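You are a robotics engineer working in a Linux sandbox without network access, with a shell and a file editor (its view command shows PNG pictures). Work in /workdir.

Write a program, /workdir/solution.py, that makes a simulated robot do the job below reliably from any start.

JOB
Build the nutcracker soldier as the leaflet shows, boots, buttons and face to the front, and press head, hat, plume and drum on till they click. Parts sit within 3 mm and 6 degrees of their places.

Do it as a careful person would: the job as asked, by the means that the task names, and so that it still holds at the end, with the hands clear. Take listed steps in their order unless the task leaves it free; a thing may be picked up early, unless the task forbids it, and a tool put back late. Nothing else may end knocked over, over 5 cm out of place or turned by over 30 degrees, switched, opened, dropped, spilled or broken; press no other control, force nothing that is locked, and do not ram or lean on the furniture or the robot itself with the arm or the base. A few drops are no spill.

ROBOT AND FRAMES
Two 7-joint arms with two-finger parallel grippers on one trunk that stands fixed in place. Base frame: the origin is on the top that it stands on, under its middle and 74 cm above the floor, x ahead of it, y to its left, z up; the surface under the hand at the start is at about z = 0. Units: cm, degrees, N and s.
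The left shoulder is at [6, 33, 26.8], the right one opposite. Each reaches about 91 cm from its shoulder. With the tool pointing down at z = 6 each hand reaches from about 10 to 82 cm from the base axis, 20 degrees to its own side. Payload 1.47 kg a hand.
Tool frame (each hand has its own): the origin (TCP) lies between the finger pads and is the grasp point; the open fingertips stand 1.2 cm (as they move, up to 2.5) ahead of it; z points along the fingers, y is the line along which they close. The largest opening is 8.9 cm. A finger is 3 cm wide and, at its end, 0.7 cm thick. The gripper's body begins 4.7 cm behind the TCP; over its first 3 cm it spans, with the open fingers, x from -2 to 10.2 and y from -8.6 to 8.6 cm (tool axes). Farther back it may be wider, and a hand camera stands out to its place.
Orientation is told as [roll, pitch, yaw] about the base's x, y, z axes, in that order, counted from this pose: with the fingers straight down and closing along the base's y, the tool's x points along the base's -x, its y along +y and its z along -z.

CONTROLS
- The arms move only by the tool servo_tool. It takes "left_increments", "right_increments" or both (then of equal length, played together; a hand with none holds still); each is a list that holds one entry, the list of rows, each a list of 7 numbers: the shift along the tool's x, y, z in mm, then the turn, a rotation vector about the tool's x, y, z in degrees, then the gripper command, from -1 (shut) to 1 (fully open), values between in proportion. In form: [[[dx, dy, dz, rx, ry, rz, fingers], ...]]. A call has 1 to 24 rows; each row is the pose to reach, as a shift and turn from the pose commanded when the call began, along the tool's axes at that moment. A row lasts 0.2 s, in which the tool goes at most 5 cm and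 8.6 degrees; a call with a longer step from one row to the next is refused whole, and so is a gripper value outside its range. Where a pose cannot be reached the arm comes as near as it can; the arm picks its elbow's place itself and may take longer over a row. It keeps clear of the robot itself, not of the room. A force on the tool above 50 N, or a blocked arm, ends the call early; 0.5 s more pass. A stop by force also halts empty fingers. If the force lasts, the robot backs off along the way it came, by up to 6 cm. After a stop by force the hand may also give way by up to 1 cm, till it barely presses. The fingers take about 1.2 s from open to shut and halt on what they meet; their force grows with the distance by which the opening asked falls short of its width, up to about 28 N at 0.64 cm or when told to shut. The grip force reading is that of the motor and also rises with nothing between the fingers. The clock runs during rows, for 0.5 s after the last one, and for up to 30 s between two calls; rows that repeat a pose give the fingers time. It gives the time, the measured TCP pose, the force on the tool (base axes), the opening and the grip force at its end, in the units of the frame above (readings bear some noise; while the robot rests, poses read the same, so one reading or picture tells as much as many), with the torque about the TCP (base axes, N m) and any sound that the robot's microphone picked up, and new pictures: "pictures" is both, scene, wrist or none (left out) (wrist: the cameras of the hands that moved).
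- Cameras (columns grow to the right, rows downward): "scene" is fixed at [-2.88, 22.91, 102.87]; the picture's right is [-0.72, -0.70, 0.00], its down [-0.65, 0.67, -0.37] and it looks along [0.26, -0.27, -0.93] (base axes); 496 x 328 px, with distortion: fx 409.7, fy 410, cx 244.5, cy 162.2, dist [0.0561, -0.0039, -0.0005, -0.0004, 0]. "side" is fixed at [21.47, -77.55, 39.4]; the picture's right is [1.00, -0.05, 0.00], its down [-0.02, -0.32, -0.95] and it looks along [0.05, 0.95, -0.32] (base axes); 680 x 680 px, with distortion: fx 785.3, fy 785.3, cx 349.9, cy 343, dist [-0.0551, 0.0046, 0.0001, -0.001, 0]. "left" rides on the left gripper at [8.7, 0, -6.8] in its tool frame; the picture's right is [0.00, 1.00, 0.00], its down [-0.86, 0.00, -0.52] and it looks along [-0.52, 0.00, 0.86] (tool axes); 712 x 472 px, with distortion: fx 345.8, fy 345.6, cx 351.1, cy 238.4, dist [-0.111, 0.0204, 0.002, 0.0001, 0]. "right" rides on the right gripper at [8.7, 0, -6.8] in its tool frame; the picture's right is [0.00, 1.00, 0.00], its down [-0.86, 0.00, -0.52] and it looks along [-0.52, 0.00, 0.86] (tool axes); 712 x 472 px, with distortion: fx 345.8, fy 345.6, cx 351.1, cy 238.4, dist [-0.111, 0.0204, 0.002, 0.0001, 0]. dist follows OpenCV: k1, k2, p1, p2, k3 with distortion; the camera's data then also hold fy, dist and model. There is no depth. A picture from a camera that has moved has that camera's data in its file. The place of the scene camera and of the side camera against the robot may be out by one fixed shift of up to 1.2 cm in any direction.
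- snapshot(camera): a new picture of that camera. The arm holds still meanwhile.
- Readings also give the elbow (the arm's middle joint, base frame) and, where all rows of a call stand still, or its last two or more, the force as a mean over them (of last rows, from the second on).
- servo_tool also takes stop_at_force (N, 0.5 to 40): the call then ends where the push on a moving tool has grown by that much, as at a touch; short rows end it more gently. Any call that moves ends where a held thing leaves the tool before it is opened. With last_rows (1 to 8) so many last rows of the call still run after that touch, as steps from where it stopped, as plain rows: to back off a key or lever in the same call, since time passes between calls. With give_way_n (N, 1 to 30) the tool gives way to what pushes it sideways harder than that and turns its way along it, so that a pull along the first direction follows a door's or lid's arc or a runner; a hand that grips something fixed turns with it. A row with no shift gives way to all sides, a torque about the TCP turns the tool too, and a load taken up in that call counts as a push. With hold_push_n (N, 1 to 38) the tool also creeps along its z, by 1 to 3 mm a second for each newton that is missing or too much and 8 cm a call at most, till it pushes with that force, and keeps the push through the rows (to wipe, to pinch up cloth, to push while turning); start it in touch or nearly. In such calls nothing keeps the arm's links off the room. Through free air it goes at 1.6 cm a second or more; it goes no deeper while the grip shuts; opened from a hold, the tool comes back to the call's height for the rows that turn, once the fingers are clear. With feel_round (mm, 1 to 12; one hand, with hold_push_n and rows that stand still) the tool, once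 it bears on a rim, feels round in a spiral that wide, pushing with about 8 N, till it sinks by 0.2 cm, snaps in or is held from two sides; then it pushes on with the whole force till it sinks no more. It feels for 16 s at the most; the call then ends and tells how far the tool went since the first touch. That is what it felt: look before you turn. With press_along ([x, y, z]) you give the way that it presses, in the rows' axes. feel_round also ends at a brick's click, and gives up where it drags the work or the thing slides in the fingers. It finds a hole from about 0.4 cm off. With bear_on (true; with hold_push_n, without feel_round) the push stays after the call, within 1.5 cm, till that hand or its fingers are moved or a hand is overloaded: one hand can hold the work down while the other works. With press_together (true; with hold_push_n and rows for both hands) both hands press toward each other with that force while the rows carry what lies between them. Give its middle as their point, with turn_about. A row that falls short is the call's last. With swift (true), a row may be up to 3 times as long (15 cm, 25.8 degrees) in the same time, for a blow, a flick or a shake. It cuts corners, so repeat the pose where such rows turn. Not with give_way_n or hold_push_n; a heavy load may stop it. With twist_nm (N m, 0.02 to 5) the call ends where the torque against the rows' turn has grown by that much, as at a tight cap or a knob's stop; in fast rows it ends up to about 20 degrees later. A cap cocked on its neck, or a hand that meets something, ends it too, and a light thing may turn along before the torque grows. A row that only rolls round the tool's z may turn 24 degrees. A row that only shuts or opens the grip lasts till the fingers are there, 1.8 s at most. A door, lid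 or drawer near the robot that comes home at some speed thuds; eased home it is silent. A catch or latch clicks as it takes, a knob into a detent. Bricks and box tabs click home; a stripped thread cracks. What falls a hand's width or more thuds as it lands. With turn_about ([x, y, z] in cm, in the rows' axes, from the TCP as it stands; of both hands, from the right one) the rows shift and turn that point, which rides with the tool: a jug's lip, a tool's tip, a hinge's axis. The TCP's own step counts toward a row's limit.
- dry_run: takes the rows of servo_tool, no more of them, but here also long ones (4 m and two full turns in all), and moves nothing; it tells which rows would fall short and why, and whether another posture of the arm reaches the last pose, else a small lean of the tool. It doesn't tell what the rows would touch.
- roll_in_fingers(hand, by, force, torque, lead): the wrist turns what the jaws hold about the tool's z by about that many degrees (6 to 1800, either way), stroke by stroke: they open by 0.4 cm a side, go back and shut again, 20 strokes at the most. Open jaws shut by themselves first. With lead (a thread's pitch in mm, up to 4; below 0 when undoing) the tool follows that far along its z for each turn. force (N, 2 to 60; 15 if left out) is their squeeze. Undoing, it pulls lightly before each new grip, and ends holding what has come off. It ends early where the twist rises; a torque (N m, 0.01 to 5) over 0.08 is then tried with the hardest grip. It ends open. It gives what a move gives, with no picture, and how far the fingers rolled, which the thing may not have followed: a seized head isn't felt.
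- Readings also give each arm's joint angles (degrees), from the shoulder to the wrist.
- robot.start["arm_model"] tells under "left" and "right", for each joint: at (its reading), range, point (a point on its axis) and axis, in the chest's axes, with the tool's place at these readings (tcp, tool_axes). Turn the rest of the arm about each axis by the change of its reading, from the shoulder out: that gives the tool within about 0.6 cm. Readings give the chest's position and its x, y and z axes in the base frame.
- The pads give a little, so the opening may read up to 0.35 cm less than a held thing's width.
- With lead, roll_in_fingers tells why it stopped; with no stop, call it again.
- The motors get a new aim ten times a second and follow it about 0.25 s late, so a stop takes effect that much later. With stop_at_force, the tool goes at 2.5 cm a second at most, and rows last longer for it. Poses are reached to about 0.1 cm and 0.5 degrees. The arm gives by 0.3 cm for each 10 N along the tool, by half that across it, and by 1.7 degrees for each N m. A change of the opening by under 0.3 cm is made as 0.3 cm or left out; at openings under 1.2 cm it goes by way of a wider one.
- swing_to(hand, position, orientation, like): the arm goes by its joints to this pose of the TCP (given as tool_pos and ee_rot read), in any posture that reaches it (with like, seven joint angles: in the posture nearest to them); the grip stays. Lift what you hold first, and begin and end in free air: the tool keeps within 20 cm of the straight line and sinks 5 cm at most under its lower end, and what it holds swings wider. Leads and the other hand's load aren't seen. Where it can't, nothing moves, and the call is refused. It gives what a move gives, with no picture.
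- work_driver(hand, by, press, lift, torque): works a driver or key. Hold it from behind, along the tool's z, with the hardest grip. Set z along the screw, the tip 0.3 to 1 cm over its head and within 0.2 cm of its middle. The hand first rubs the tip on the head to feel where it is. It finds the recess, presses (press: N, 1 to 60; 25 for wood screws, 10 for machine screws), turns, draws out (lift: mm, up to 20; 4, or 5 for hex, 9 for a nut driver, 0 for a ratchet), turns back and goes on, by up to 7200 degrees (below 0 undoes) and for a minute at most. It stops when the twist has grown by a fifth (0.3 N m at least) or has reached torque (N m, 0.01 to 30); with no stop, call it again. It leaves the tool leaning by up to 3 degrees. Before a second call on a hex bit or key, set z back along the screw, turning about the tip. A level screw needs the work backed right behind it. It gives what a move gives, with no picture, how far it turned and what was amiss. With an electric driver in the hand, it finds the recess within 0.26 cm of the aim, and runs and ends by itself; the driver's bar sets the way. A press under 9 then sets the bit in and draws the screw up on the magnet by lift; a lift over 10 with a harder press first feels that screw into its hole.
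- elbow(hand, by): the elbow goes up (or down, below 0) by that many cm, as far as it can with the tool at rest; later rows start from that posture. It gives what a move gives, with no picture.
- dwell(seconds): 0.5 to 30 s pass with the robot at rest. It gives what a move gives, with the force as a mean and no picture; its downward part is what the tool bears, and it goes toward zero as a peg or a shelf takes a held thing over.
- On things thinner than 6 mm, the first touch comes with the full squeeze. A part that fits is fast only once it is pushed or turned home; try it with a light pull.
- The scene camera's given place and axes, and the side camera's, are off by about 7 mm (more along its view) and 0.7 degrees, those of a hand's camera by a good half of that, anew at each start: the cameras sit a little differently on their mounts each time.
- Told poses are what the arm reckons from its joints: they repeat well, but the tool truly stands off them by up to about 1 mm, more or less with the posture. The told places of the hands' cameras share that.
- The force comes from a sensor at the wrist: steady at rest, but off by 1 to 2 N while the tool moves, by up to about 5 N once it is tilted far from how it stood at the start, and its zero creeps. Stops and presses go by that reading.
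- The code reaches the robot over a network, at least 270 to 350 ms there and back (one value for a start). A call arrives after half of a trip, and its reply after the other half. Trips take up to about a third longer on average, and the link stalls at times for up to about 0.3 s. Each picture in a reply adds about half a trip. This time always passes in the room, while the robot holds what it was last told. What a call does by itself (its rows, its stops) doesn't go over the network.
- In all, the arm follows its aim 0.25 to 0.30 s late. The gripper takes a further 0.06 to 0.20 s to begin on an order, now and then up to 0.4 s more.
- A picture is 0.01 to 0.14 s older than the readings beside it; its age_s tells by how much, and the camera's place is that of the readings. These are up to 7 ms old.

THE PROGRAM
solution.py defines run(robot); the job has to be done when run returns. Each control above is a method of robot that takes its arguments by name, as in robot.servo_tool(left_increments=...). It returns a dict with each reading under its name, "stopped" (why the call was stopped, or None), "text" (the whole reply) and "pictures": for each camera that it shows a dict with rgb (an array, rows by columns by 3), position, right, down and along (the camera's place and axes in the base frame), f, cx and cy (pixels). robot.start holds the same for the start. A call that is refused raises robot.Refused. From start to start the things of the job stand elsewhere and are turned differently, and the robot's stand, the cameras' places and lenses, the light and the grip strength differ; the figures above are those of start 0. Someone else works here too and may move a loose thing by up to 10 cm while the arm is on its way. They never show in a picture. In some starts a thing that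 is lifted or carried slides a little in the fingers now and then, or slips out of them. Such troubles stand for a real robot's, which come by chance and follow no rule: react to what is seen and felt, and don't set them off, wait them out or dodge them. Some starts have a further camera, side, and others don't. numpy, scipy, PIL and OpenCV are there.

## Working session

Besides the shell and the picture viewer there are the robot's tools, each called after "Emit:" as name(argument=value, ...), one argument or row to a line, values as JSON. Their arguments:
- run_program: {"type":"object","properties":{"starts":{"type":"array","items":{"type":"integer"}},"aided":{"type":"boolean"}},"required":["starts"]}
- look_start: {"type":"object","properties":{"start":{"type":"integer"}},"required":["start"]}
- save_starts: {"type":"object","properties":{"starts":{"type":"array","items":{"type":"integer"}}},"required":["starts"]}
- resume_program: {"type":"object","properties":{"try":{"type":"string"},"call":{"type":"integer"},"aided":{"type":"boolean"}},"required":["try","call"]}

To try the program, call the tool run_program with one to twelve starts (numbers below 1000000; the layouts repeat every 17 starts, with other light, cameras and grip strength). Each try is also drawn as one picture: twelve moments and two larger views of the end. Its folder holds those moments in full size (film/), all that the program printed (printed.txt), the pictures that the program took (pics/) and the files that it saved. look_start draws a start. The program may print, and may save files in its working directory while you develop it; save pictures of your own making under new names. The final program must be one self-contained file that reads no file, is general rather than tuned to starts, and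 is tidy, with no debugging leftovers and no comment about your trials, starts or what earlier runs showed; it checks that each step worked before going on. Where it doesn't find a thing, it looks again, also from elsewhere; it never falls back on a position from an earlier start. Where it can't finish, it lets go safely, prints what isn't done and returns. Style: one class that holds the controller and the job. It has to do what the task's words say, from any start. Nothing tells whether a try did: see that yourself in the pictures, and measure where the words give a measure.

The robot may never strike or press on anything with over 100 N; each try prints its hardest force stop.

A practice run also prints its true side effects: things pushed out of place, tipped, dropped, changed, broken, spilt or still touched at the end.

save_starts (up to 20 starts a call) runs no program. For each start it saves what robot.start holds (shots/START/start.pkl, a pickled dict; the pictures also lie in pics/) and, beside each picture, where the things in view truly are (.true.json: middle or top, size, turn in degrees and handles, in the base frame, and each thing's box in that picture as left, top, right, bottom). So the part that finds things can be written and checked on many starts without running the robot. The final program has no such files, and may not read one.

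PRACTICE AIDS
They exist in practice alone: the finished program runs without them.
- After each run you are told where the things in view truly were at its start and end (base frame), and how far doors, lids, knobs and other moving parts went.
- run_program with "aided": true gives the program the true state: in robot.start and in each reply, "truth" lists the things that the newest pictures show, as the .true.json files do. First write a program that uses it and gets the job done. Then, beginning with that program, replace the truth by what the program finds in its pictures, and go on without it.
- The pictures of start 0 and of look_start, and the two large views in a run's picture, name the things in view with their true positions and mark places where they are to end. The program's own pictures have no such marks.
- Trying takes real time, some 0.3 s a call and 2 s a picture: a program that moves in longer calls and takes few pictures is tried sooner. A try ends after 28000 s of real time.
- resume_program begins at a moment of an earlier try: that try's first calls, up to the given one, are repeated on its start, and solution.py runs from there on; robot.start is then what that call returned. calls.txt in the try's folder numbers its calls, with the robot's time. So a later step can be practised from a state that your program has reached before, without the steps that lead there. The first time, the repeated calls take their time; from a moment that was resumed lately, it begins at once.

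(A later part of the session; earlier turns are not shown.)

```bash
cd /workdir; mkdir -p dev view; cat > dev/truth.py <<'E'
import json,glob
def truth(s):
    out={}
    for f in sorted(glob.glob(f'/workdir/shots/{s}/pics/*.true.json')):
        for t in json.load(open(f))['things']:
            out[(t['name'],tuple(t['centre']))]=t
    return sorted(out.values(),key=lambda t:t['name'])
if __name__=='__main__':
    for s in range(17):
        print('---',s)
        for t in truth(s):
            print('  ',t['name'],t['centre'],t['size'],t['yaw'],t['tilt'],t['foot_top_z'],{k:v for k,v in t.items() if k not in('name','centre','size','yaw','tilt','foot_top_z','box')} or '')
E
python3 dev/truth.py
```

```text
--- 0
   art brush [29.0, 48.2, 12.6] [22.5, 0.9, 1.0] -72.0 84 [1.4, 23.9] 
   art brush [30.0, 48.8, 12.6] [22.5, 0.9, 1.0] -40.0 87 [1.4, 23.9] 
   art brush [30.5, 50.5, 12.6] [22.5, 0.9, 1.0] 8.0 90 [1.4, 23.9] 
   booted leg [27.8, 38.4, 1.1] [2.1, 3.2, 9.6] 180.0 100 [-1.3, 3.5] 
   booted leg [21.4, 11.7, 4.8] [2.1, 3.2, 9.6] -87.0 0 [0.0, 9.6] 
   drying rack [21.5, 22.0, 1.2] [12.0, 20.0, 2.4] -90.0 0 [0.0, 2.4] 
   gilt staff [28.7, 19.1, 8.3] [1.4, 1.4, 15.6] -90.0 1 [0.5, 16.1] 
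   hat plume [28.5, 25.0, 3.2] [1.4, 1.4, 3.9] -90.0 0 [1.2, 5.1] 
   nutcracker leaflet [50.3, 3.5, 13.3] [42.0, 19.3, 26.5] -91.0 0 [0.0, 26.5] 
   nutcracker plinth [27.9, 0.7, 1.6] [14.0, 10.4, 3.1] -99.0 0 [0.0, 3.1] 
   soldier arm [4.2, 7.6, 3.7] [3.3, 1.7, 7.4] 60.0 0 [0.0, 7.4] 
   soldier arm [20.4, 35.2, 0.7] [3.3, 1.7, 7.4] -81.0 90 [-0.4, 1.8] 
   soldier coat [13.2, -0.2, 3.9] [5.2, 5.2, 7.7] -19.0 0 [0.0, 7.7] 
   soldier hat [13.3, -13.8, 1.9] [4.6, 4.6, 3.8] -120.0 0 [0.0, 3.8] 
   soldier head [18.4, -24.3, 2.6] [4.2, 4.8, 5.1] -114.0 0 [0.0, 5.1] 
   toy drum [35.1, -27.6, 1.4] [3.6, 3.6, 2.8] -72.0 0 [0.0, 2.8] 
--- 1
   art brush [39.0, 53.2, 12.6] [22.5, 0.9, 1.0] -72.0 84 [1.4, 23.9] 
   art brush [40.0, 53.8, 12.6] [22.5, 0.9, 1.0] -40.0 87 [1.4, 23.9] 
   booted leg [46.2, 21.0, 1.1] [2.1, 3.2, 9.6] 170.0 100 [-1.3, 3.5] 
   booted leg [18.6, 22.6, 4.8] [2.1, 3.2, 9.6] -32.0 0 [0.0, 9.6] 
   drying rack [34.9, 27.7, 1.2] [12.0, 20.0, 2.4] -88.0 0 [0.0, 2.4] 
   gilt staff [42.2, 25.1, 8.3] [1.4, 1.4, 15.6] -88.0 1 [0.5, 16.1] 
   hat plume [41.8, 30.9, 3.2] [1.4, 1.4, 3.9] -88.0 0 [1.2, 5.1] 
   nutcracker leaflet [57.6, 7.2, 13.3] [42.0, 19.3, 26.5] -89.0 0 [0.0, 26.5] 
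   nutcracker plinth [38.7, -1.9, 1.6] [14.0, 10.4, 3.1] -80.0 0 [0.0, 3.1] 
   soldier arm [21.7, 6.0, 3.7] [3.3, 1.7, 7.4] 104.0 0 [0.0, 7.4] 
   soldier arm [29.1, 38.7, 3.7] [3.3, 1.7, 7.4] 48.0 0 [0.0, 7.4] 
   soldier coat [13.8, 5.1, 3.9] [5.2, 5.2, 7.7] -91.0 0 [0.0, 7.7] 
   soldier hat [40.5, -14.4, 1.9] [4.6, 4.6, 3.8] -161.0 0 [0.0, 3.8] 
   soldier head [25.3, -11.0, 1.9] [4.2, 4.8, 5.1] -147.0 90 [-1.1, 5.0] 
   toy drum [29.6, -22.5, 1.4] [3.6, 3.6, 2.8] -117.0 0 [0.0, 2.8] 
   wood stain tin [36.5, -44.0, 5.9] [10.8, 10.8, 11.8] -105.0 0 [0.0, 11.8] 
--- 2
   art brush [39.0, 58.2, 12.6] [22.5, 0.9, 1.0] -72.0 84 [1.4, 23.9] 
   art brush [40.0, 58.8, 12.6] [22.5, 0.9, 1.0] -40.0 87 [1.4, 23.9] 
   art brush [40.5, 60.5, 12.6] [22.5, 0.9, 1.0] 8.0 90 [1.4, 23.9] 
   booted leg [26.0, 45.7, 1.1] [2.1, 3.2, 9.6] -149.0 100 [-1.3, 3.5] 
   booted leg [41.8, 41.3, 4.8] [2.1, 3.2, 9.6] 42.0 0 [0.0, 9.6] 
   drying rack [28.9, 30.5, 1.2] [12.0, 20.0, 2.4] -82.0 0 [0.0, 2.4] 
   gilt staff [36.4, 28.6, 8.3] [1.4, 1.4, 15.6] -82.0 1 [0.5, 16.1] 
   hat plume [35.4, 34.4, 3.2] [1.4, 1.4, 3.9] -82.0 0 [1.2, 5.1] 
   nutcracker leaflet [59.4, -0.8, 13.3] [42.0, 19.3, 26.5] -87.0 0 [0.0, 26.5] 
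   nutcracker plinth [29.4, 5.1, 1.6] [14.0, 10.4, 3.1] -149.0 0 [0.0, 3.1] 
   soldier arm [31.9, 18.0, 3.7] [3.3, 1.7, 7.4] 148.0 0 [0.0, 7.4] 
   soldier arm [37.7, 17.7, 3.7] [3.3, 1.7, 7.4] 126.0 0 [0.0, 7.4] 
   soldier coat [23.9, -10.2, 3.9] [5.2, 5.2, 7.7] -62.0 0 [0.0, 7.7] 
   soldier hat [34.8, -7.4, 1.9] [4.6, 4.6, 3.8] -107.0 0 [0.0, 3.8] 
   soldier head [19.0, -18.7, 1.9] [4.2, 4.8, 5.1] 132.0 90 [-1.1, 5.0] 
   toy drum [39.5, -19.7, 1.4] [3.6, 3.6, 2.8] -129.0 0 [0.0, 2.8] 
--- 3
   art brush [44.0, 63.2, 12.6] [22.5, 0.9, 1.0] -72.0 84 [1.4, 23.9] 
   art brush [45.0, 63.8, 12.6] [22.5, 0.9, 1.0] -40.0 87 [1.4, 23.9] 
   art brush [45.5, 65.5, 12.6] [22.5, 0.9, 1.0] 8.0 90 [1.4, 23.9] 
   art brush [44.8, 66.5, 12.5] [22.5, 0.9, 1.0] 5.0 95 [1.3, 23.6] 
   booted leg [45.9, 28.8, 1.1] [2.1, 3.2, 9.6] -124.0 100 [-1.3, 3.5] 
   booted leg [29.0, 27.7, 4.8] [2.1, 3.2, 9.6] 74.0 0 [0.0, 9.6] 
   gilt staff [41.8, 35.6, 8.3] [1.4, 1.4, 15.6] -91.0 1 [0.5, 16.1] 
   hat plume [41.8, 41.5, 3.2] [1.4, 1.4, 3.9] -91.0 0 [1.2, 5.1] 
   nutcracker leaflet [64.1, 15.8, 13.3] [42.0, 19.3, 26.5] -90.0 0 [0.0, 26.5] 
   nutcracker plinth [34.3, 11.5, 1.6] [14.0, 10.4, 3.1] 119.0 0 [0.0, 3.1] 
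   soldier arm [46.7, 51.1, 3.7] [3.3, 1.7, 7.4] 119.0 0 [0.0, 7.4] 
   soldier arm [48.4, 45.0, 3.7] [3.3, 1.7, 7.4] -19.0 0 [0.0, 7.4] 
   soldier coat [19.9, -18.1, 3.9] [5.2, 5.2, 7.7] -44.0 0 [0.0, 7.7] 
   soldier hat [42.6, -3.8, 1.9] [4.6, 4.6, 3.8] 138.0 0 [0.0, 3.8] 
   soldier head [25.2, -5.8, 1.9] [4.2, 4.8, 5.1] 70.0 90 [-1.1, 5.0] 
   toy drum [35.9, -16.7, 1.4] [3.6, 3.6, 2.8] 6.0 0 [0.0, 2.8] 
--- 4
   art brush [34.0, 48.2, 12.6] [22.5, 0.9, 1.0] -72.0 84 [1.4, 23.9] 
   art brush [35.0, 48.8, 12.6] [22.5, 0.9, 1.0] -40.0 87 [1.4, 23.9] 
   art brush [35.5, 50.5, 12.6] [22.5, 0.9, 1.0] 8.0 90 [1.4, 23.9] 
   booted leg [26.4, 11.3, 1.0] [2.1, 3.2, 9.6] 36.0 90 [-0.1, 2.2] 
   booted leg [18.1, -10.6, 4.8] [2.1, 3.2, 9.6] -72.0 0 [0.0, 9.6] 
   drying rack [27.0, 23.5, 1.2] [12.0, 20.0, 2.4] -85.0 0 [0.0, 2.4] 
   gilt staff [34.3, 21.2, 8.3] [1.4, 1.4, 15.6] -85.0 1 [0.5, 16.1] 
   hat plume [33.7, 27.1, 3.2] [1.4, 1.4, 3.9] -85.0 0 [1.2, 5.1] 
   nutcracker leaflet [52.3, -3.5, 13.3] [42.0, 19.3, 26.5] -98.0 0 [0.0, 26.5] 
   nutcracker plinth [31.6, -3.6, 1.6] [14.0, 10.4, 3.1] -79.0 0 [0.0, 3.1] 
   soldier arm [20.3, 35.3, 3.7] [3.3, 1.7, 7.4] 57.0 0 [0.0, 7.4] 
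   soldier arm [11.2, 20.7, 3.7] [3.3, 1.7, 7.4] -139.0 0 [0.0, 7.4] 
   soldier coat [5.6, -10.5, 3.9] [5.2, 5.2, 7.7] 127.0 0 [0.0, 7.7] 
   soldier hat [29.8, -16.7, 1.9] [4.6, 4.6, 3.8] -145.0 0 [0.0, 3.8] 
   soldier head [13.4, -21.9, 2.6] [4.2, 4.8, 5.1] -58.0 0 [0.0, 5.1] 
   toy drum [26.1, -31.9, 1.4] [3.6, 3.6, 2.8] -174.0 0 [0.0, 2.8] 
--- 5
   art brush [39.0, 48.2, 12.6] [22.5, 0.9, 1.0] -72.0 84 [1.4, 23.9] 
   art brush [40.0, 48.8, 12.6] [22.5, 0.9, 1.0] -40.0 87 [1.4, 23.9] 
   art brush [40.5, 50.5, 12.6] [22.5, 0.9, 1.0] 8.0 90 [1.4, 23.9] 
   booted leg [18.5, 26.1, 2.3] [2.1, 3.2, 9.6] 108.0 77 [-0.3, 4.9] 
   booted leg [45.1, 18.5, 4.8] [2.1, 3.2, 9.6] 63.0 0 [0.0, 9.6] 
   drying rack [31.1, 25.4, 1.2] [12.0, 20.0, 2.4] -90.0 0 [0.0, 2.4] 
   gilt staff [38.1, 22.3, 8.3] [1.4, 1.4, 15.6] -90.0 0 [0.5, 16.1] 
   hat plume [38.2, 28.3, 3.2] [1.4, 1.4, 3.9] -90.0 0 [1.2, 5.1] 
   nutcracker leaflet [58.3, 2.9, 13.3] [42.0, 19.3, 26.5] -89.0 0 [0.0, 26.5] 
   nutcracker plinth [35.5, -1.6, 1.6] [14.0, 10.4, 3.1] -51.0 0 [0.0, 3.1] 
   soldier arm [15.0, 4.2, 3.7] [3.3, 1.7, 7.4] -111.0 0 [0.0, 7.4] 
   soldier arm [17.7, 17.1, 3.7] [3.3, 1.7, 7.4] -109.0 0 [0.0, 7.4] 
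   soldier coat [31.8, -35.5, 3.9] [5.2, 5.2, 7.7] -39.0 0 [0.0, 7.7] 
   soldier hat [21.1, -6.4, 1.9] [4.6, 4.6, 3.8] -91.0 0 [0.0, 3.8] 
   soldier head [24.2, -16.5, 2.6] [4.2, 4.8, 5.1] -78.0 0 [0.0, 5.1] 
   toy drum [36.0, -18.3, 1.4] [3.6, 3.6, 2.8] -80.0 0 [0.0, 2.8] 
--- 6
   art brush [30.0, 48.8, 12.6] [22.5, 0.9, 1.0] -40.0 87 [1.4, 23.9] 
   art brush [29.0, 48.2, 12.6] [22.5, 0.9, 1.0] -72.0 84 [1.4, 23.9] 
   art brush [30.5, 50.5, 12.6] [22.5, 0.9, 1.0] 8.0 90 [1.4, 23.9] 
   art brush [29.8, 51.5, 12.5] [22.5, 0.9, 1.0] 5.0 95 [1.3, 23.6] 
   booted leg [3.0, 10.1, 1.1] [2.1, 3.2, 9.6] -59.0 100 [-1.3, 3.5] 
   booted leg [9.1, 22.6, 4.8] [2.1, 3.2, 9.6] 51.0 0 [0.0, 9.6] 
   gilt staff [30.7, 22.8, 8.3] [1.4, 1.4, 15.6] -92.0 1 [0.5, 16.1] 
   hat plume [30.8, 28.7, 3.2] [1.4, 1.4, 3.9] -92.0 0 [1.2, 5.1] 
   nutcracker leaflet [50.2, -0.8, 13.3] [42.0, 19.3, 26.5] -89.0 0 [0.0, 26.5] 
   nutcracker plinth [21.9, 6.6, 1.6] [14.0, 10.4, 3.1] -43.0 0 [0.0, 3.1] 
   soldier arm [39.3, 26.9, 3.7] [3.3, 1.7, 7.4] -100.0 0 [0.0, 7.4] 
   soldier arm [14.1, -10.5, 3.7] [3.3, 1.7, 7.4] 150.0 0 [0.0, 7.4] 
   soldier coat [-1.7, -13.6, 3.9] [5.2, 5.2, 7.7] 137.0 0 [0.0, 7.7] 
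   soldier hat [27.1, -7.2, 1.9] [4.6, 4.6, 3.8] 5.0 0 [0.0, 3.8] 
   soldier head [16.8, -27.1, 1.9] [4.2, 4.8, 5.1] -103.0 90 [-1.1, 5.0] 
   toy drum [25.8, -22.4, 1.4] [3.6, 3.6, 2.8] -103.0 0 [0.0, 2.8] 
--- 7
   art brush [39.0, 48.2, 12.6] [22.5, 0.9, 1.0] -72.0 84 [1.4, 23.9] 
   art brush [40.0, 48.8, 12.6] [22.5, 0.9, 1.0] -40.0 87 [1.4, 23.9] 
   art brush [40.5, 50.5, 12.6] [22.5, 0.9, 1.0] 8.0 90 [1.4, 23.9] 
   booted leg [53.6, 24.4, 1.5] [2.1, 3.2, 9.6] -86.0 90 [-0.4, 3.4] 
   booted leg [41.9, 12.5, 4.8] [2.1, 3.2, 9.6] 40.0 0 [0.0, 9.6] 
   drying rack [34.7, 26.4, 1.2] [12.0, 20.0, 2.4] -81.0 0 [0.0, 2.4] 
   gilt staff [42.2, 24.7, 8.3] [1.4, 1.4, 15.6] -81.0 1 [0.5, 16.1] 
   hat plume [41.1, 30.5, 3.2] [1.4, 1.4, 3.9] -81.0 0 [1.2, 5.1] 
   nutcracker leaflet [58.8, -4.6, 13.3] [42.0, 19.3, 26.5] -91.0 0 [0.0, 26.5] 
   nutcracker plinth [32.6, -1.9, 1.6] [14.0, 10.4, 3.1] -59.0 0 [0.0, 3.1] 
   soldier arm [22.7, 13.2, 3.7] [3.3, 1.7, 7.4] -65.0 0 [0.0, 7.4] 
   soldier arm [19.9, 4.5, 3.7] [3.3, 1.7, 7.4] -151.0 0 [0.0, 7.4] 
   soldier coat [11.5, -20.6, 3.9] [5.2, 5.2, 7.7] 179.0 0 [0.0, 7.7] 
   soldier hat [42.6, -15.8, 1.9] [4.6, 4.6, 3.8] -72.0 0 [0.0, 3.8] 
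   soldier head [20.8, -21.1, 1.9] [4.2, 4.8, 5.1] 167.0 90 [-1.1, 5.0] 
   toy drum [34.4, -21.1, 1.4] [3.6, 3.6, 2.8] 66.0 0 [0.0, 2.8] 
--- 8
   art brush [40.0, 48.8, 12.6] [22.5, 0.9, 1.0] -40.0 87 [1.4, 23.9] 
   art brush [40.5, 50.5, 12.6] [22.5, 0.9, 1.0] 8.0 90 [1.4, 23.9] 
   art brush [39.8, 51.5, 12.5] [22.5, 0.9, 1.0] 5.0 95 [1.3, 23.6] 
   booted leg [16.6, 32.3, 1.0] [2.1, 3.2, 9.6] -41.0 90 [-0.1, 2.2] 
   booted leg [23.5, 11.1, 1.4] [2.1, 3.2, 9.6] 141.0 90 [-0.4, 3.3] 
   drying rack [31.5, 22.0, 1.2] [12.0, 20.0, 2.4] -90.0 0 [0.0, 2.4] 
   gilt staff [38.7, 19.1, 8.3] [1.4, 1.4, 15.6] -90.0 1 [0.5, 16.1] 
   hat plume [38.5, 25.0, 3.2] [1.4, 1.4, 3.9] -90.0 0 [1.2, 5.1] 
   nutcracker leaflet [60.7, -1.0, 13.3] [42.0, 19.3, 26.5] -90.0 0 [0.0, 26.5] 
   nutcracker plinth [34.9, 0.6, 1.6] [14.0, 10.4, 3.1] -21.0 0 [0.0, 3.1] 
   soldier arm [44.2, 12.5, 3.7] [3.3, 1.7, 7.4] -151.0 0 [0.0, 7.4] 
   soldier arm [14.4, 2.8, 3.7] [3.3, 1.7, 7.4] 0.0 0 [0.0, 7.4] 
   soldier coat [9.9, -16.9, 3.9] [5.2, 5.2, 7.7] 149.0 0 [0.0, 7.7] 
   soldier hat [32.8, -12.6, 1.9] [4.6, 4.6, 3.8] -58.0 0 [0.0, 3.8] 
   soldier head [26.8, -24.4, 1.9] [4.2, 4.8, 5.1] -138.0 90 [-1.1, 5.0] 
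   toy drum [44.0, -22.0, 1.4] [3.6, 3.6, 2.8] -97.0 0 [0.0, 2.8] 
--- 9
   art brush [39.0, 58.2, 12.6] [22.5, 0.9, 1.0] -72.0 84 [1.4, 23.9] 
   art brush [40.0, 58.8, 12.6] [22.5, 0.9, 1.0] -40.0 87 [1.4, 23.9] 
   booted leg [45.8, 37.7, 1.1] [2.1, 3.2, 9.6] 26.0 100 [-1.3, 3.5] 
   booted leg [43.7, 35.9, 4.8] [2.1, 3.2, 9.6] -116.0 0 [0.0, 9.6] 
   drying rack [28.6, 31.3, 1.2] [12.0, 20.0, 2.4] -87.0 0 [0.0, 2.4] 
   gilt staff [36.0, 28.8, 8.3] [1.4, 1.4, 15.6] -87.0 1 [0.5, 16.1] 
   hat plume [35.5, 34.7, 3.2] [1.4, 1.4, 3.9] -87.0 0 [1.2, 5.1] 
   nutcracker leaflet [60.1, 8.9, 13.3] [42.0, 19.3, 26.5] -91.0 0 [0.0, 26.5] 
   nutcracker plinth [37.0, 6.9, 1.6] [14.0, 10.4, 3.1] 22.0 0 [0.0, 3.1] 
   soldier arm [20.3, 21.2, 3.7] [3.3, 1.7, 7.4] 20.0 0 [0.0, 7.4] 
   soldier arm [33.3, 18.8, 3.7] [3.3, 1.7, 7.4] -90.0 0 [0.0, 7.4] 
   soldier coat [16.5, 0.2, 3.9] [5.2, 5.2, 7.7] -53.0 0 [0.0, 7.7] 
   soldier hat [42.7, -8.6, 1.9] [4.6, 4.6, 3.8] -5.0 0 [0.0, 3.8] 
   soldier head [19.0, -15.4, 1.9] [4.2, 4.8, 5.1] -175.0 90 [-1.1, 5.0] 
   toy drum [43.9, -14.9, 1.4] [3.6, 3.6, 2.8] -93.0 0 [0.0, 2.8] 
   wood stain tin [36.5, -39.0, 5.9] [10.8, 10.8, 11.8] -105.0 0 [0.0, 11.8] 
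--- 10
   art brush [29.8, 61.5, 12.5] [22.5, 0.9, 1.0] 5.0 95 [1.3, 23.6] 
   art brush [30.5, 60.5, 12.6] [22.5, 0.9, 1.0] 8.0 90 [1.4, 23.9] 
   art brush [30.0, 58.8, 12.6] [22.5, 0.9, 1.0] -40.0 87 [1.4, 23.9] 
   art brush [29.0, 58.2, 12.6] [22.5, 0.9, 1.0] -72.0 84 [1.4, 23.9] 
   booted leg [36.8, 47.7, 1.1] [2.1, 3.2, 9.6] 154.0 100 [-1.3, 3.5] 
   booted leg [25.6, 24.3, 4.8] [2.1, 3.2, 9.6] -32.0 0 [0.0, 9.6] 
   gilt staff [31.5, 29.5, 8.3] [1.4, 1.4, 15.6] -86.0 1 [0.5, 16.1] 
   hat plume [30.9, 35.3, 3.2] [1.4, 1.4, 3.9] -86.0 0 [1.2, 5.1] 
   nutcracker leaflet [50.0, 10.2, 13.3] [42.0, 19.3, 26.5] -92.0 0 [0.0, 26.5] 
   nutcracker plinth [27.0, 8.0, 1.6] [14.0, 10.4, 3.1] -110.0 0 [0.0, 3.1] 
   soldier arm [5.6, 22.0, 3.7] [3.3, 1.7, 7.4] -87.0 0 [0.0, 7.4] 
   soldier arm [7.8, 15.2, 3.7] [3.3, 1.7, 7.4] -139.0 0 [0.0, 7.4] 
   soldier coat [14.5, 1.6, 3.9] [5.2, 5.2, 7.7] -159.0 0 [0.0, 7.7] 
   soldier hat [30.9, -8.4, 1.9] [4.6, 4.6, 3.8] -109.0 0 [0.0, 3.8] 
   soldier head [7.6, -17.7, 1.9] [4.2, 4.8, 5.1] -180.0 90 [-1.1, 5.0] 
   toy drum [31.3, -19.8, 1.4] [3.6, 3.6, 2.8] -73.0 0 [0.0, 2.8] 
--- 11
   art brush [39.8, 61.5, 12.5] [22.5, 0.9, 1.0] 5.0 95 [1.3, 23.6] 
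   art brush [39.0, 58.2, 12.6] [22.5, 0.9, 1.0] -72.0 84 [1.4, 23.9] 
   art brush [40.5, 60.5, 12.6] [22.5, 0.9, 1.0] 8.0 90 [1.4, 23.9] 
   art brush [40.0, 58.8, 12.6] [22.5, 0.9, 1.0] -40.0 87 [1.4, 23.9] 
   booted leg [20.6, 44.2, 1.0] [2.1, 3.2, 9.6] -176.0 90 [-0.1, 2.2] 
   booted leg [19.1, 21.4, 1.1] [2.1, 3.2, 9.6] -167.0 100 [-1.3, 3.5] 
   gilt staff [39.9, 30.2, 8.3] [1.4, 1.4, 15.6] -90.0 1 [0.5, 16.1] 
   hat plume [39.7, 36.1, 3.2] [1.4, 1.4, 3.9] -90.0 0 [1.2, 5.1] 
   nutcracker leaflet [58.4, -1.9, 13.3] [42.0, 19.3, 26.5] -93.0 0 [0.0, 26.5] 
   nutcracker plinth [37.8, 7.6, 1.6] [14.0, 10.4, 3.1] 8.0 0 [0.0, 3.1] 
   soldier arm [25.1, 50.5, 3.7] [3.3, 1.7, 7.4] -143.0 0 [0.0, 7.4] 
   soldier arm [14.3, 24.8, 3.7] [3.3, 1.7, 7.4] -147.0 0 [0.0, 7.4] 
   soldier coat [41.3, 21.6, 3.9] [5.2, 5.2, 7.7] 24.0 0 [0.0, 7.7] 
   soldier hat [26.0, -5.2, 1.9] [4.6, 4.6, 3.8] 45.0 0 [0.0, 3.8] 
   soldier head [24.1, -18.0, 1.9] [4.2, 4.8, 5.1] 114.0 90 [-1.1, 5.0] 
   toy drum [34.3, -16.7, 1.4] [3.6, 3.6, 2.8] -162.0 0 [0.0, 2.8] 
--- 12
   art brush [44.8, 56.5, 12.5] [22.5, 0.9, 1.0] 5.0 95 [1.3, 23.6] 
   art brush [45.5, 55.5, 12.6] [22.5, 0.9, 1.0] 8.0 90 [1.4, 23.9] 
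   art brush [44.0, 53.2, 12.6] [22.5, 0.9, 1.0] -72.0 84 [1.4, 23.9] 
   art brush [45.0, 53.8, 12.6] [22.5, 0.9, 1.0] -40.0 87 [1.4, 23.9] 
   booted leg [30.1, 18.5, 2.8] [2.1, 3.2, 9.6] 41.0 67 [-0.9, 6.4] 
   booted leg [52.9, 33.1, 4.8] [2.1, 3.2, 9.6] 140.0 0 [0.0, 9.6] 
   gilt staff [43.7, 24.1, 8.3] [1.4, 1.4, 15.6] -90.0 1 [0.5, 16.1] 
   hat plume [43.5, 30.0, 3.2] [1.4, 1.4, 3.9] -90.0 0 [1.2, 5.1] 
   nutcracker plinth [38.0, -0.9, 1.6] [14.0, 10.4, 3.1] 2.0 0 [0.0, 3.1] 
   soldier arm [21.3, 34.7, 3.7] [3.3, 1.7, 7.4] -50.0 0 [0.0, 7.4] 
   soldier arm [46.2, 11.4, 3.7] [3.3, 1.7, 7.4] 32.0 0 [0.0, 7.4] 
   soldier coat [21.5, -7.9, 3.9] [5.2, 5.2, 7.7] -105.0 0 [0.0, 7.7] 
   soldier hat [45.2, -12.6, 1.9] [4.6, 4.6, 3.8] -88.0 0 [0.0, 3.8] 
   soldier head [17.4, -16.4, 2.6] [4.2, 4.8, 5.1] -105.0 0 [0.0, 5.1] 
   tall glass [43.3, 55.1, 7.5] [6.4, 6.2, 15.0] -90.0 0 [0.0, 15.0] 
   toy drum [26.6, -20.9, 1.4] [3.6, 3.6, 2.8] -83.0 0 [0.0, 2.8] 
--- 13
   art brush [34.0, 63.2, 12.6] [22.5, 0.9, 1.0] -72.0 84 [1.4, 23.9] 
   art brush [35.0, 63.8, 12.6] [22.5, 0.9, 1.0] -40.0 87 [1.4, 23.9] 
   art brush [35.5, 65.5, 12.6] [22.5, 0.9, 1.0] 8.0 90 [1.4, 23.9] 
   art brush [34.8, 66.5, 12.5] [22.5, 0.9, 1.0] 5.0 95 [1.3, 23.6] 
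   booted leg [32.1, 42.8, 3.3] [2.1, 3.2, 9.6] 31.0 55 [-0.7, 7.3] 
   booted leg [37.4, 25.4, 4.8] [2.1, 3.2, 9.6] 71.0 0 [0.0, 9.6] 
   gilt staff [33.7, 34.1, 8.3] [1.4, 1.4, 15.6] -90.0 1 [0.5, 16.1] 
   hat plume [33.5, 39.9, 3.2] [1.4, 1.4, 3.9] -91.0 5 [1.2, 5.2] 
   nutcracker leaflet [51.6, 6.3, 13.3] [42.0, 19.3, 26.5] -92.0 0 [0.0, 26.5] 
   nutcracker plinth [18.6, 8.8, 1.6] [14.0, 10.4, 3.1] 1.0 0 [0.0, 3.1] 
   soldier arm [43.4, 38.2, 3.7] [3.3, 1.7, 7.4] -71.0 0 [0.0, 7.4] 
   soldier arm [22.7, 20.8, 3.7] [3.3, 1.7, 7.4] -75.0 0 [0.0, 7.4] 
   soldier coat [42.5, -21.6, 3.9] [5.2, 5.2, 7.7] -164.0 0 [0.0, 7.7] 
   soldier hat [18.3, -4.4, 1.9] [4.6, 4.6, 3.8] -90.0 0 [0.0, 3.8] 
   soldier head [22.4, -17.0, 1.9] [4.2, 4.8, 5.1] 100.0 90 [-1.1, 5.0] 
   toy drum [18.0, -11.5, 1.4] [3.6, 3.6, 2.8] -57.0 0 [0.0, 2.8] 
--- 14
   art brush [44.0, 63.2, 12.6] [22.5, 0.9, 1.0] -72.0 84 [1.4, 23.9] 
   art brush [45.0, 63.8, 12.6] [22.5, 0.9, 1.0] -40.0 87 [1.4, 23.9] 
   art brush [45.5, 65.5, 12.6] [22.5, 0.9, 1.0] 8.0 90 [1.4, 23.9] 
   art brush [44.8, 66.5, 12.5] [22.5, 0.9, 1.0] 5.0 95 [1.3, 23.6] 
   booted leg [53.7, 33.4, 1.1] [2.1, 3.2, 9.6] -3.0 100 [-1.3, 3.5] 
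   booted leg [24.4, 32.6, 4.8] [2.1, 3.2, 9.6] 16.0 0 [0.0, 9.6] 
   gilt staff [35.7, 35.7, 8.3] [1.4, 1.4, 15.6] -100.0 1 [0.5, 16.1] 
   hat plume [36.6, 41.6, 3.2] [1.4, 1.4, 3.9] -100.0 0 [1.2, 5.1] 
   nutcracker plinth [35.3, 14.5, 1.6] [14.0, 10.4, 3.1] 93.0 0 [0.0, 3.1] 
   soldier arm [19.9, 12.3, 3.7] [3.3, 1.7, 7.4] -112.0 0 [0.0, 7.4] 
   soldier arm [48.0, 22.3, 3.7] [3.3, 1.7, 7.4] 29.0 0 [0.0, 7.4] 
   soldier coat [31.1, -22.8, 3.9] [5.2, 5.2, 7.7] -101.0 0 [0.0, 7.7] 
   soldier hat [48.0, 4.4, 1.9] [4.6, 4.6, 3.8] -155.0 0 [0.0, 3.8] 
   soldier head [30.7, -11.3, 1.9] [4.2, 4.8, 5.1] -165.0 90 [-1.1, 5.0] 
   tall glass [43.3, 65.1, 7.5] [6.4, 6.2, 15.0] -90.0 0 [0.0, 15.0] 
   toy drum [46.9, -13.6, 1.4] [3.6, 3.6, 2.8] -107.0 0 [0.0, 2.8] 
--- 15
   art brush [44.0, 63.2, 12.6] [22.5, 0.9, 1.0] -72.0 84 [1.4, 23.9] 
   art brush [45.0, 63.8, 12.6] [22.5, 0.9, 1.0] -40.0 87 [1.4, 23.9] 
   booted leg [15.2, 44.2, 1.1] [2.1, 3.2, 9.6] -100.0 100 [-1.3, 3.5] 
   booted leg [34.3, 49.0, 4.8] [2.1, 3.2, 9.6] 25.0 0 [0.0, 9.6] 
   drying rack [42.2, 39.7, 1.2] [12.0, 20.0, 2.4] -98.0 0 [0.0, 2.4] 
   gilt staff [48.8, 35.8, 8.3] [1.4, 1.4, 15.6] -98.0 1 [0.5, 16.1] 
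   hat plume [49.5, 41.7, 3.2] [1.4, 1.4, 3.9] -98.0 0 [1.2, 5.1] 
   nutcracker leaflet [65.2, 18.8, 13.3] [42.0, 19.3, 26.5] -89.0 0 [0.0, 26.5] 
   nutcracker plinth [44.2, 13.6, 1.6] [14.0, 10.4, 3.1] 70.0 0 [0.0, 3.1] 
   soldier arm [28.7, 16.2, 3.7] [3.3, 1.7, 7.4] 5.0 0 [0.0, 7.4] 
   soldier arm [50.6, 25.9, 3.7] [3.3, 1.7, 7.4] 162.0 0 [0.0, 7.4] 
   soldier coat [12.2, -0.4, 3.9] [5.2, 5.2, 7.7] 75.0 0 [0.0, 7.7] 
   soldier hat [48.2, -4.2, 1.9] [4.6, 4.6, 3.8] 110.0 0 [0.0, 3.8] 
   soldier head [31.1, -12.7, 1.9] [4.2, 4.8, 5.1] -13.0 90 [-1.1, 5.0] 
   toy drum [39.1, -10.7, 1.4] [3.6, 3.6, 2.8] -60.0 0 [0.0, 2.8] 
   wood stain tin [41.5, -34.0, 5.9] [10.8, 10.8, 11.8] -105.0 0 [0.0, 11.8] 
--- 16
   art brush [34.0, 53.2, 12.6] [22.5, 0.9, 1.0] -72.0 84 [1.4, 23.9] 
   art brush [35.0, 53.8, 12.6] [22.5, 0.9, 1.0] -40.0 87 [1.4, 23.9] 
   art brush [35.5, 55.5, 12.6] [22.5, 0.9, 1.0] 8.0 90 [1.4, 23.9] 
   booted leg [19.6, 13.9, 1.0] [2.1, 3.2, 9.6] -1.0 90 [-0.1, 2.2] 
   booted leg [35.7, 35.7, 1.0] [2.1, 3.2, 9.6] 161.0 90 [-0.1, 2.2] 
   drying rack [27.4, 24.9, 1.2] [12.0, 20.0, 2.4] -98.0 0 [0.0, 2.4] 
   gilt staff [34.1, 21.1, 8.3] [1.4, 1.4, 15.6] -98.0 1 [0.5, 16.1] 
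   hat plume [34.8, 27.0, 3.2] [1.4, 1.4, 3.9] -98.0 0 [1.2, 5.1] 
   nutcracker leaflet [52.2, 5.2, 13.3] [42.0, 19.3, 26.5] -84.0 0 [0.0, 26.5] 
   nutcracker plinth [20.3, -2.7, 1.6] [14.0, 10.4, 3.1] 157.0 0 [0.0, 3.1] 
   soldier arm [5.0, 14.3, 3.7] [3.3, 1.7, 7.4] -119.0 0 [0.0, 7.4] 
   soldier arm [48.1, 31.7, 3.7] [3.3, 1.7, 7.4] 125.0 0 [0.0, 7.4] 
   soldier coat [11.7, 12.1, 3.9] [5.2, 5.2, 7.7] -93.0 0 [0.0, 7.7] 
   soldier hat [35.3, -10.9, 1.9] [4.6, 4.6, 3.8] -75.0 0 [0.0, 3.8] 
   soldier head [24.5, -14.8, 2.6] [4.2, 4.8, 5.1] -125.0 0 [0.0, 5.1] 
   toy drum [19.5, -22.2, 1.4] [3.6, 3.6, 2.8] -113.0 0 [0.0, 2.8] 
```

```bash
cd /workdir; python3 -c "
import cv2,numpy as np
for k,ss in enumerate([range(0,6),range(6,12),range(12,17)]):
    ims=[cv2.resize(cv2.imread(f'shots/{s}/pics/000_scene.png'),None,fx=1.6,fy=1.6,interpolation=cv2.INTER_CUBIC) for s in ss]
    for s,i in zip(ss,ims): cv2.putText(i,str(s),(10,30),0,1,(0,255,255),2)
    while len(ims)<6: ims.append(ims[0]*0)
    cv2.imwrite(f'view/scenes{k}.png',np.vstack([np.hstack(ims[i:i+2]) for i in (0,2,4)]))
"
```

```text
(no output)
```

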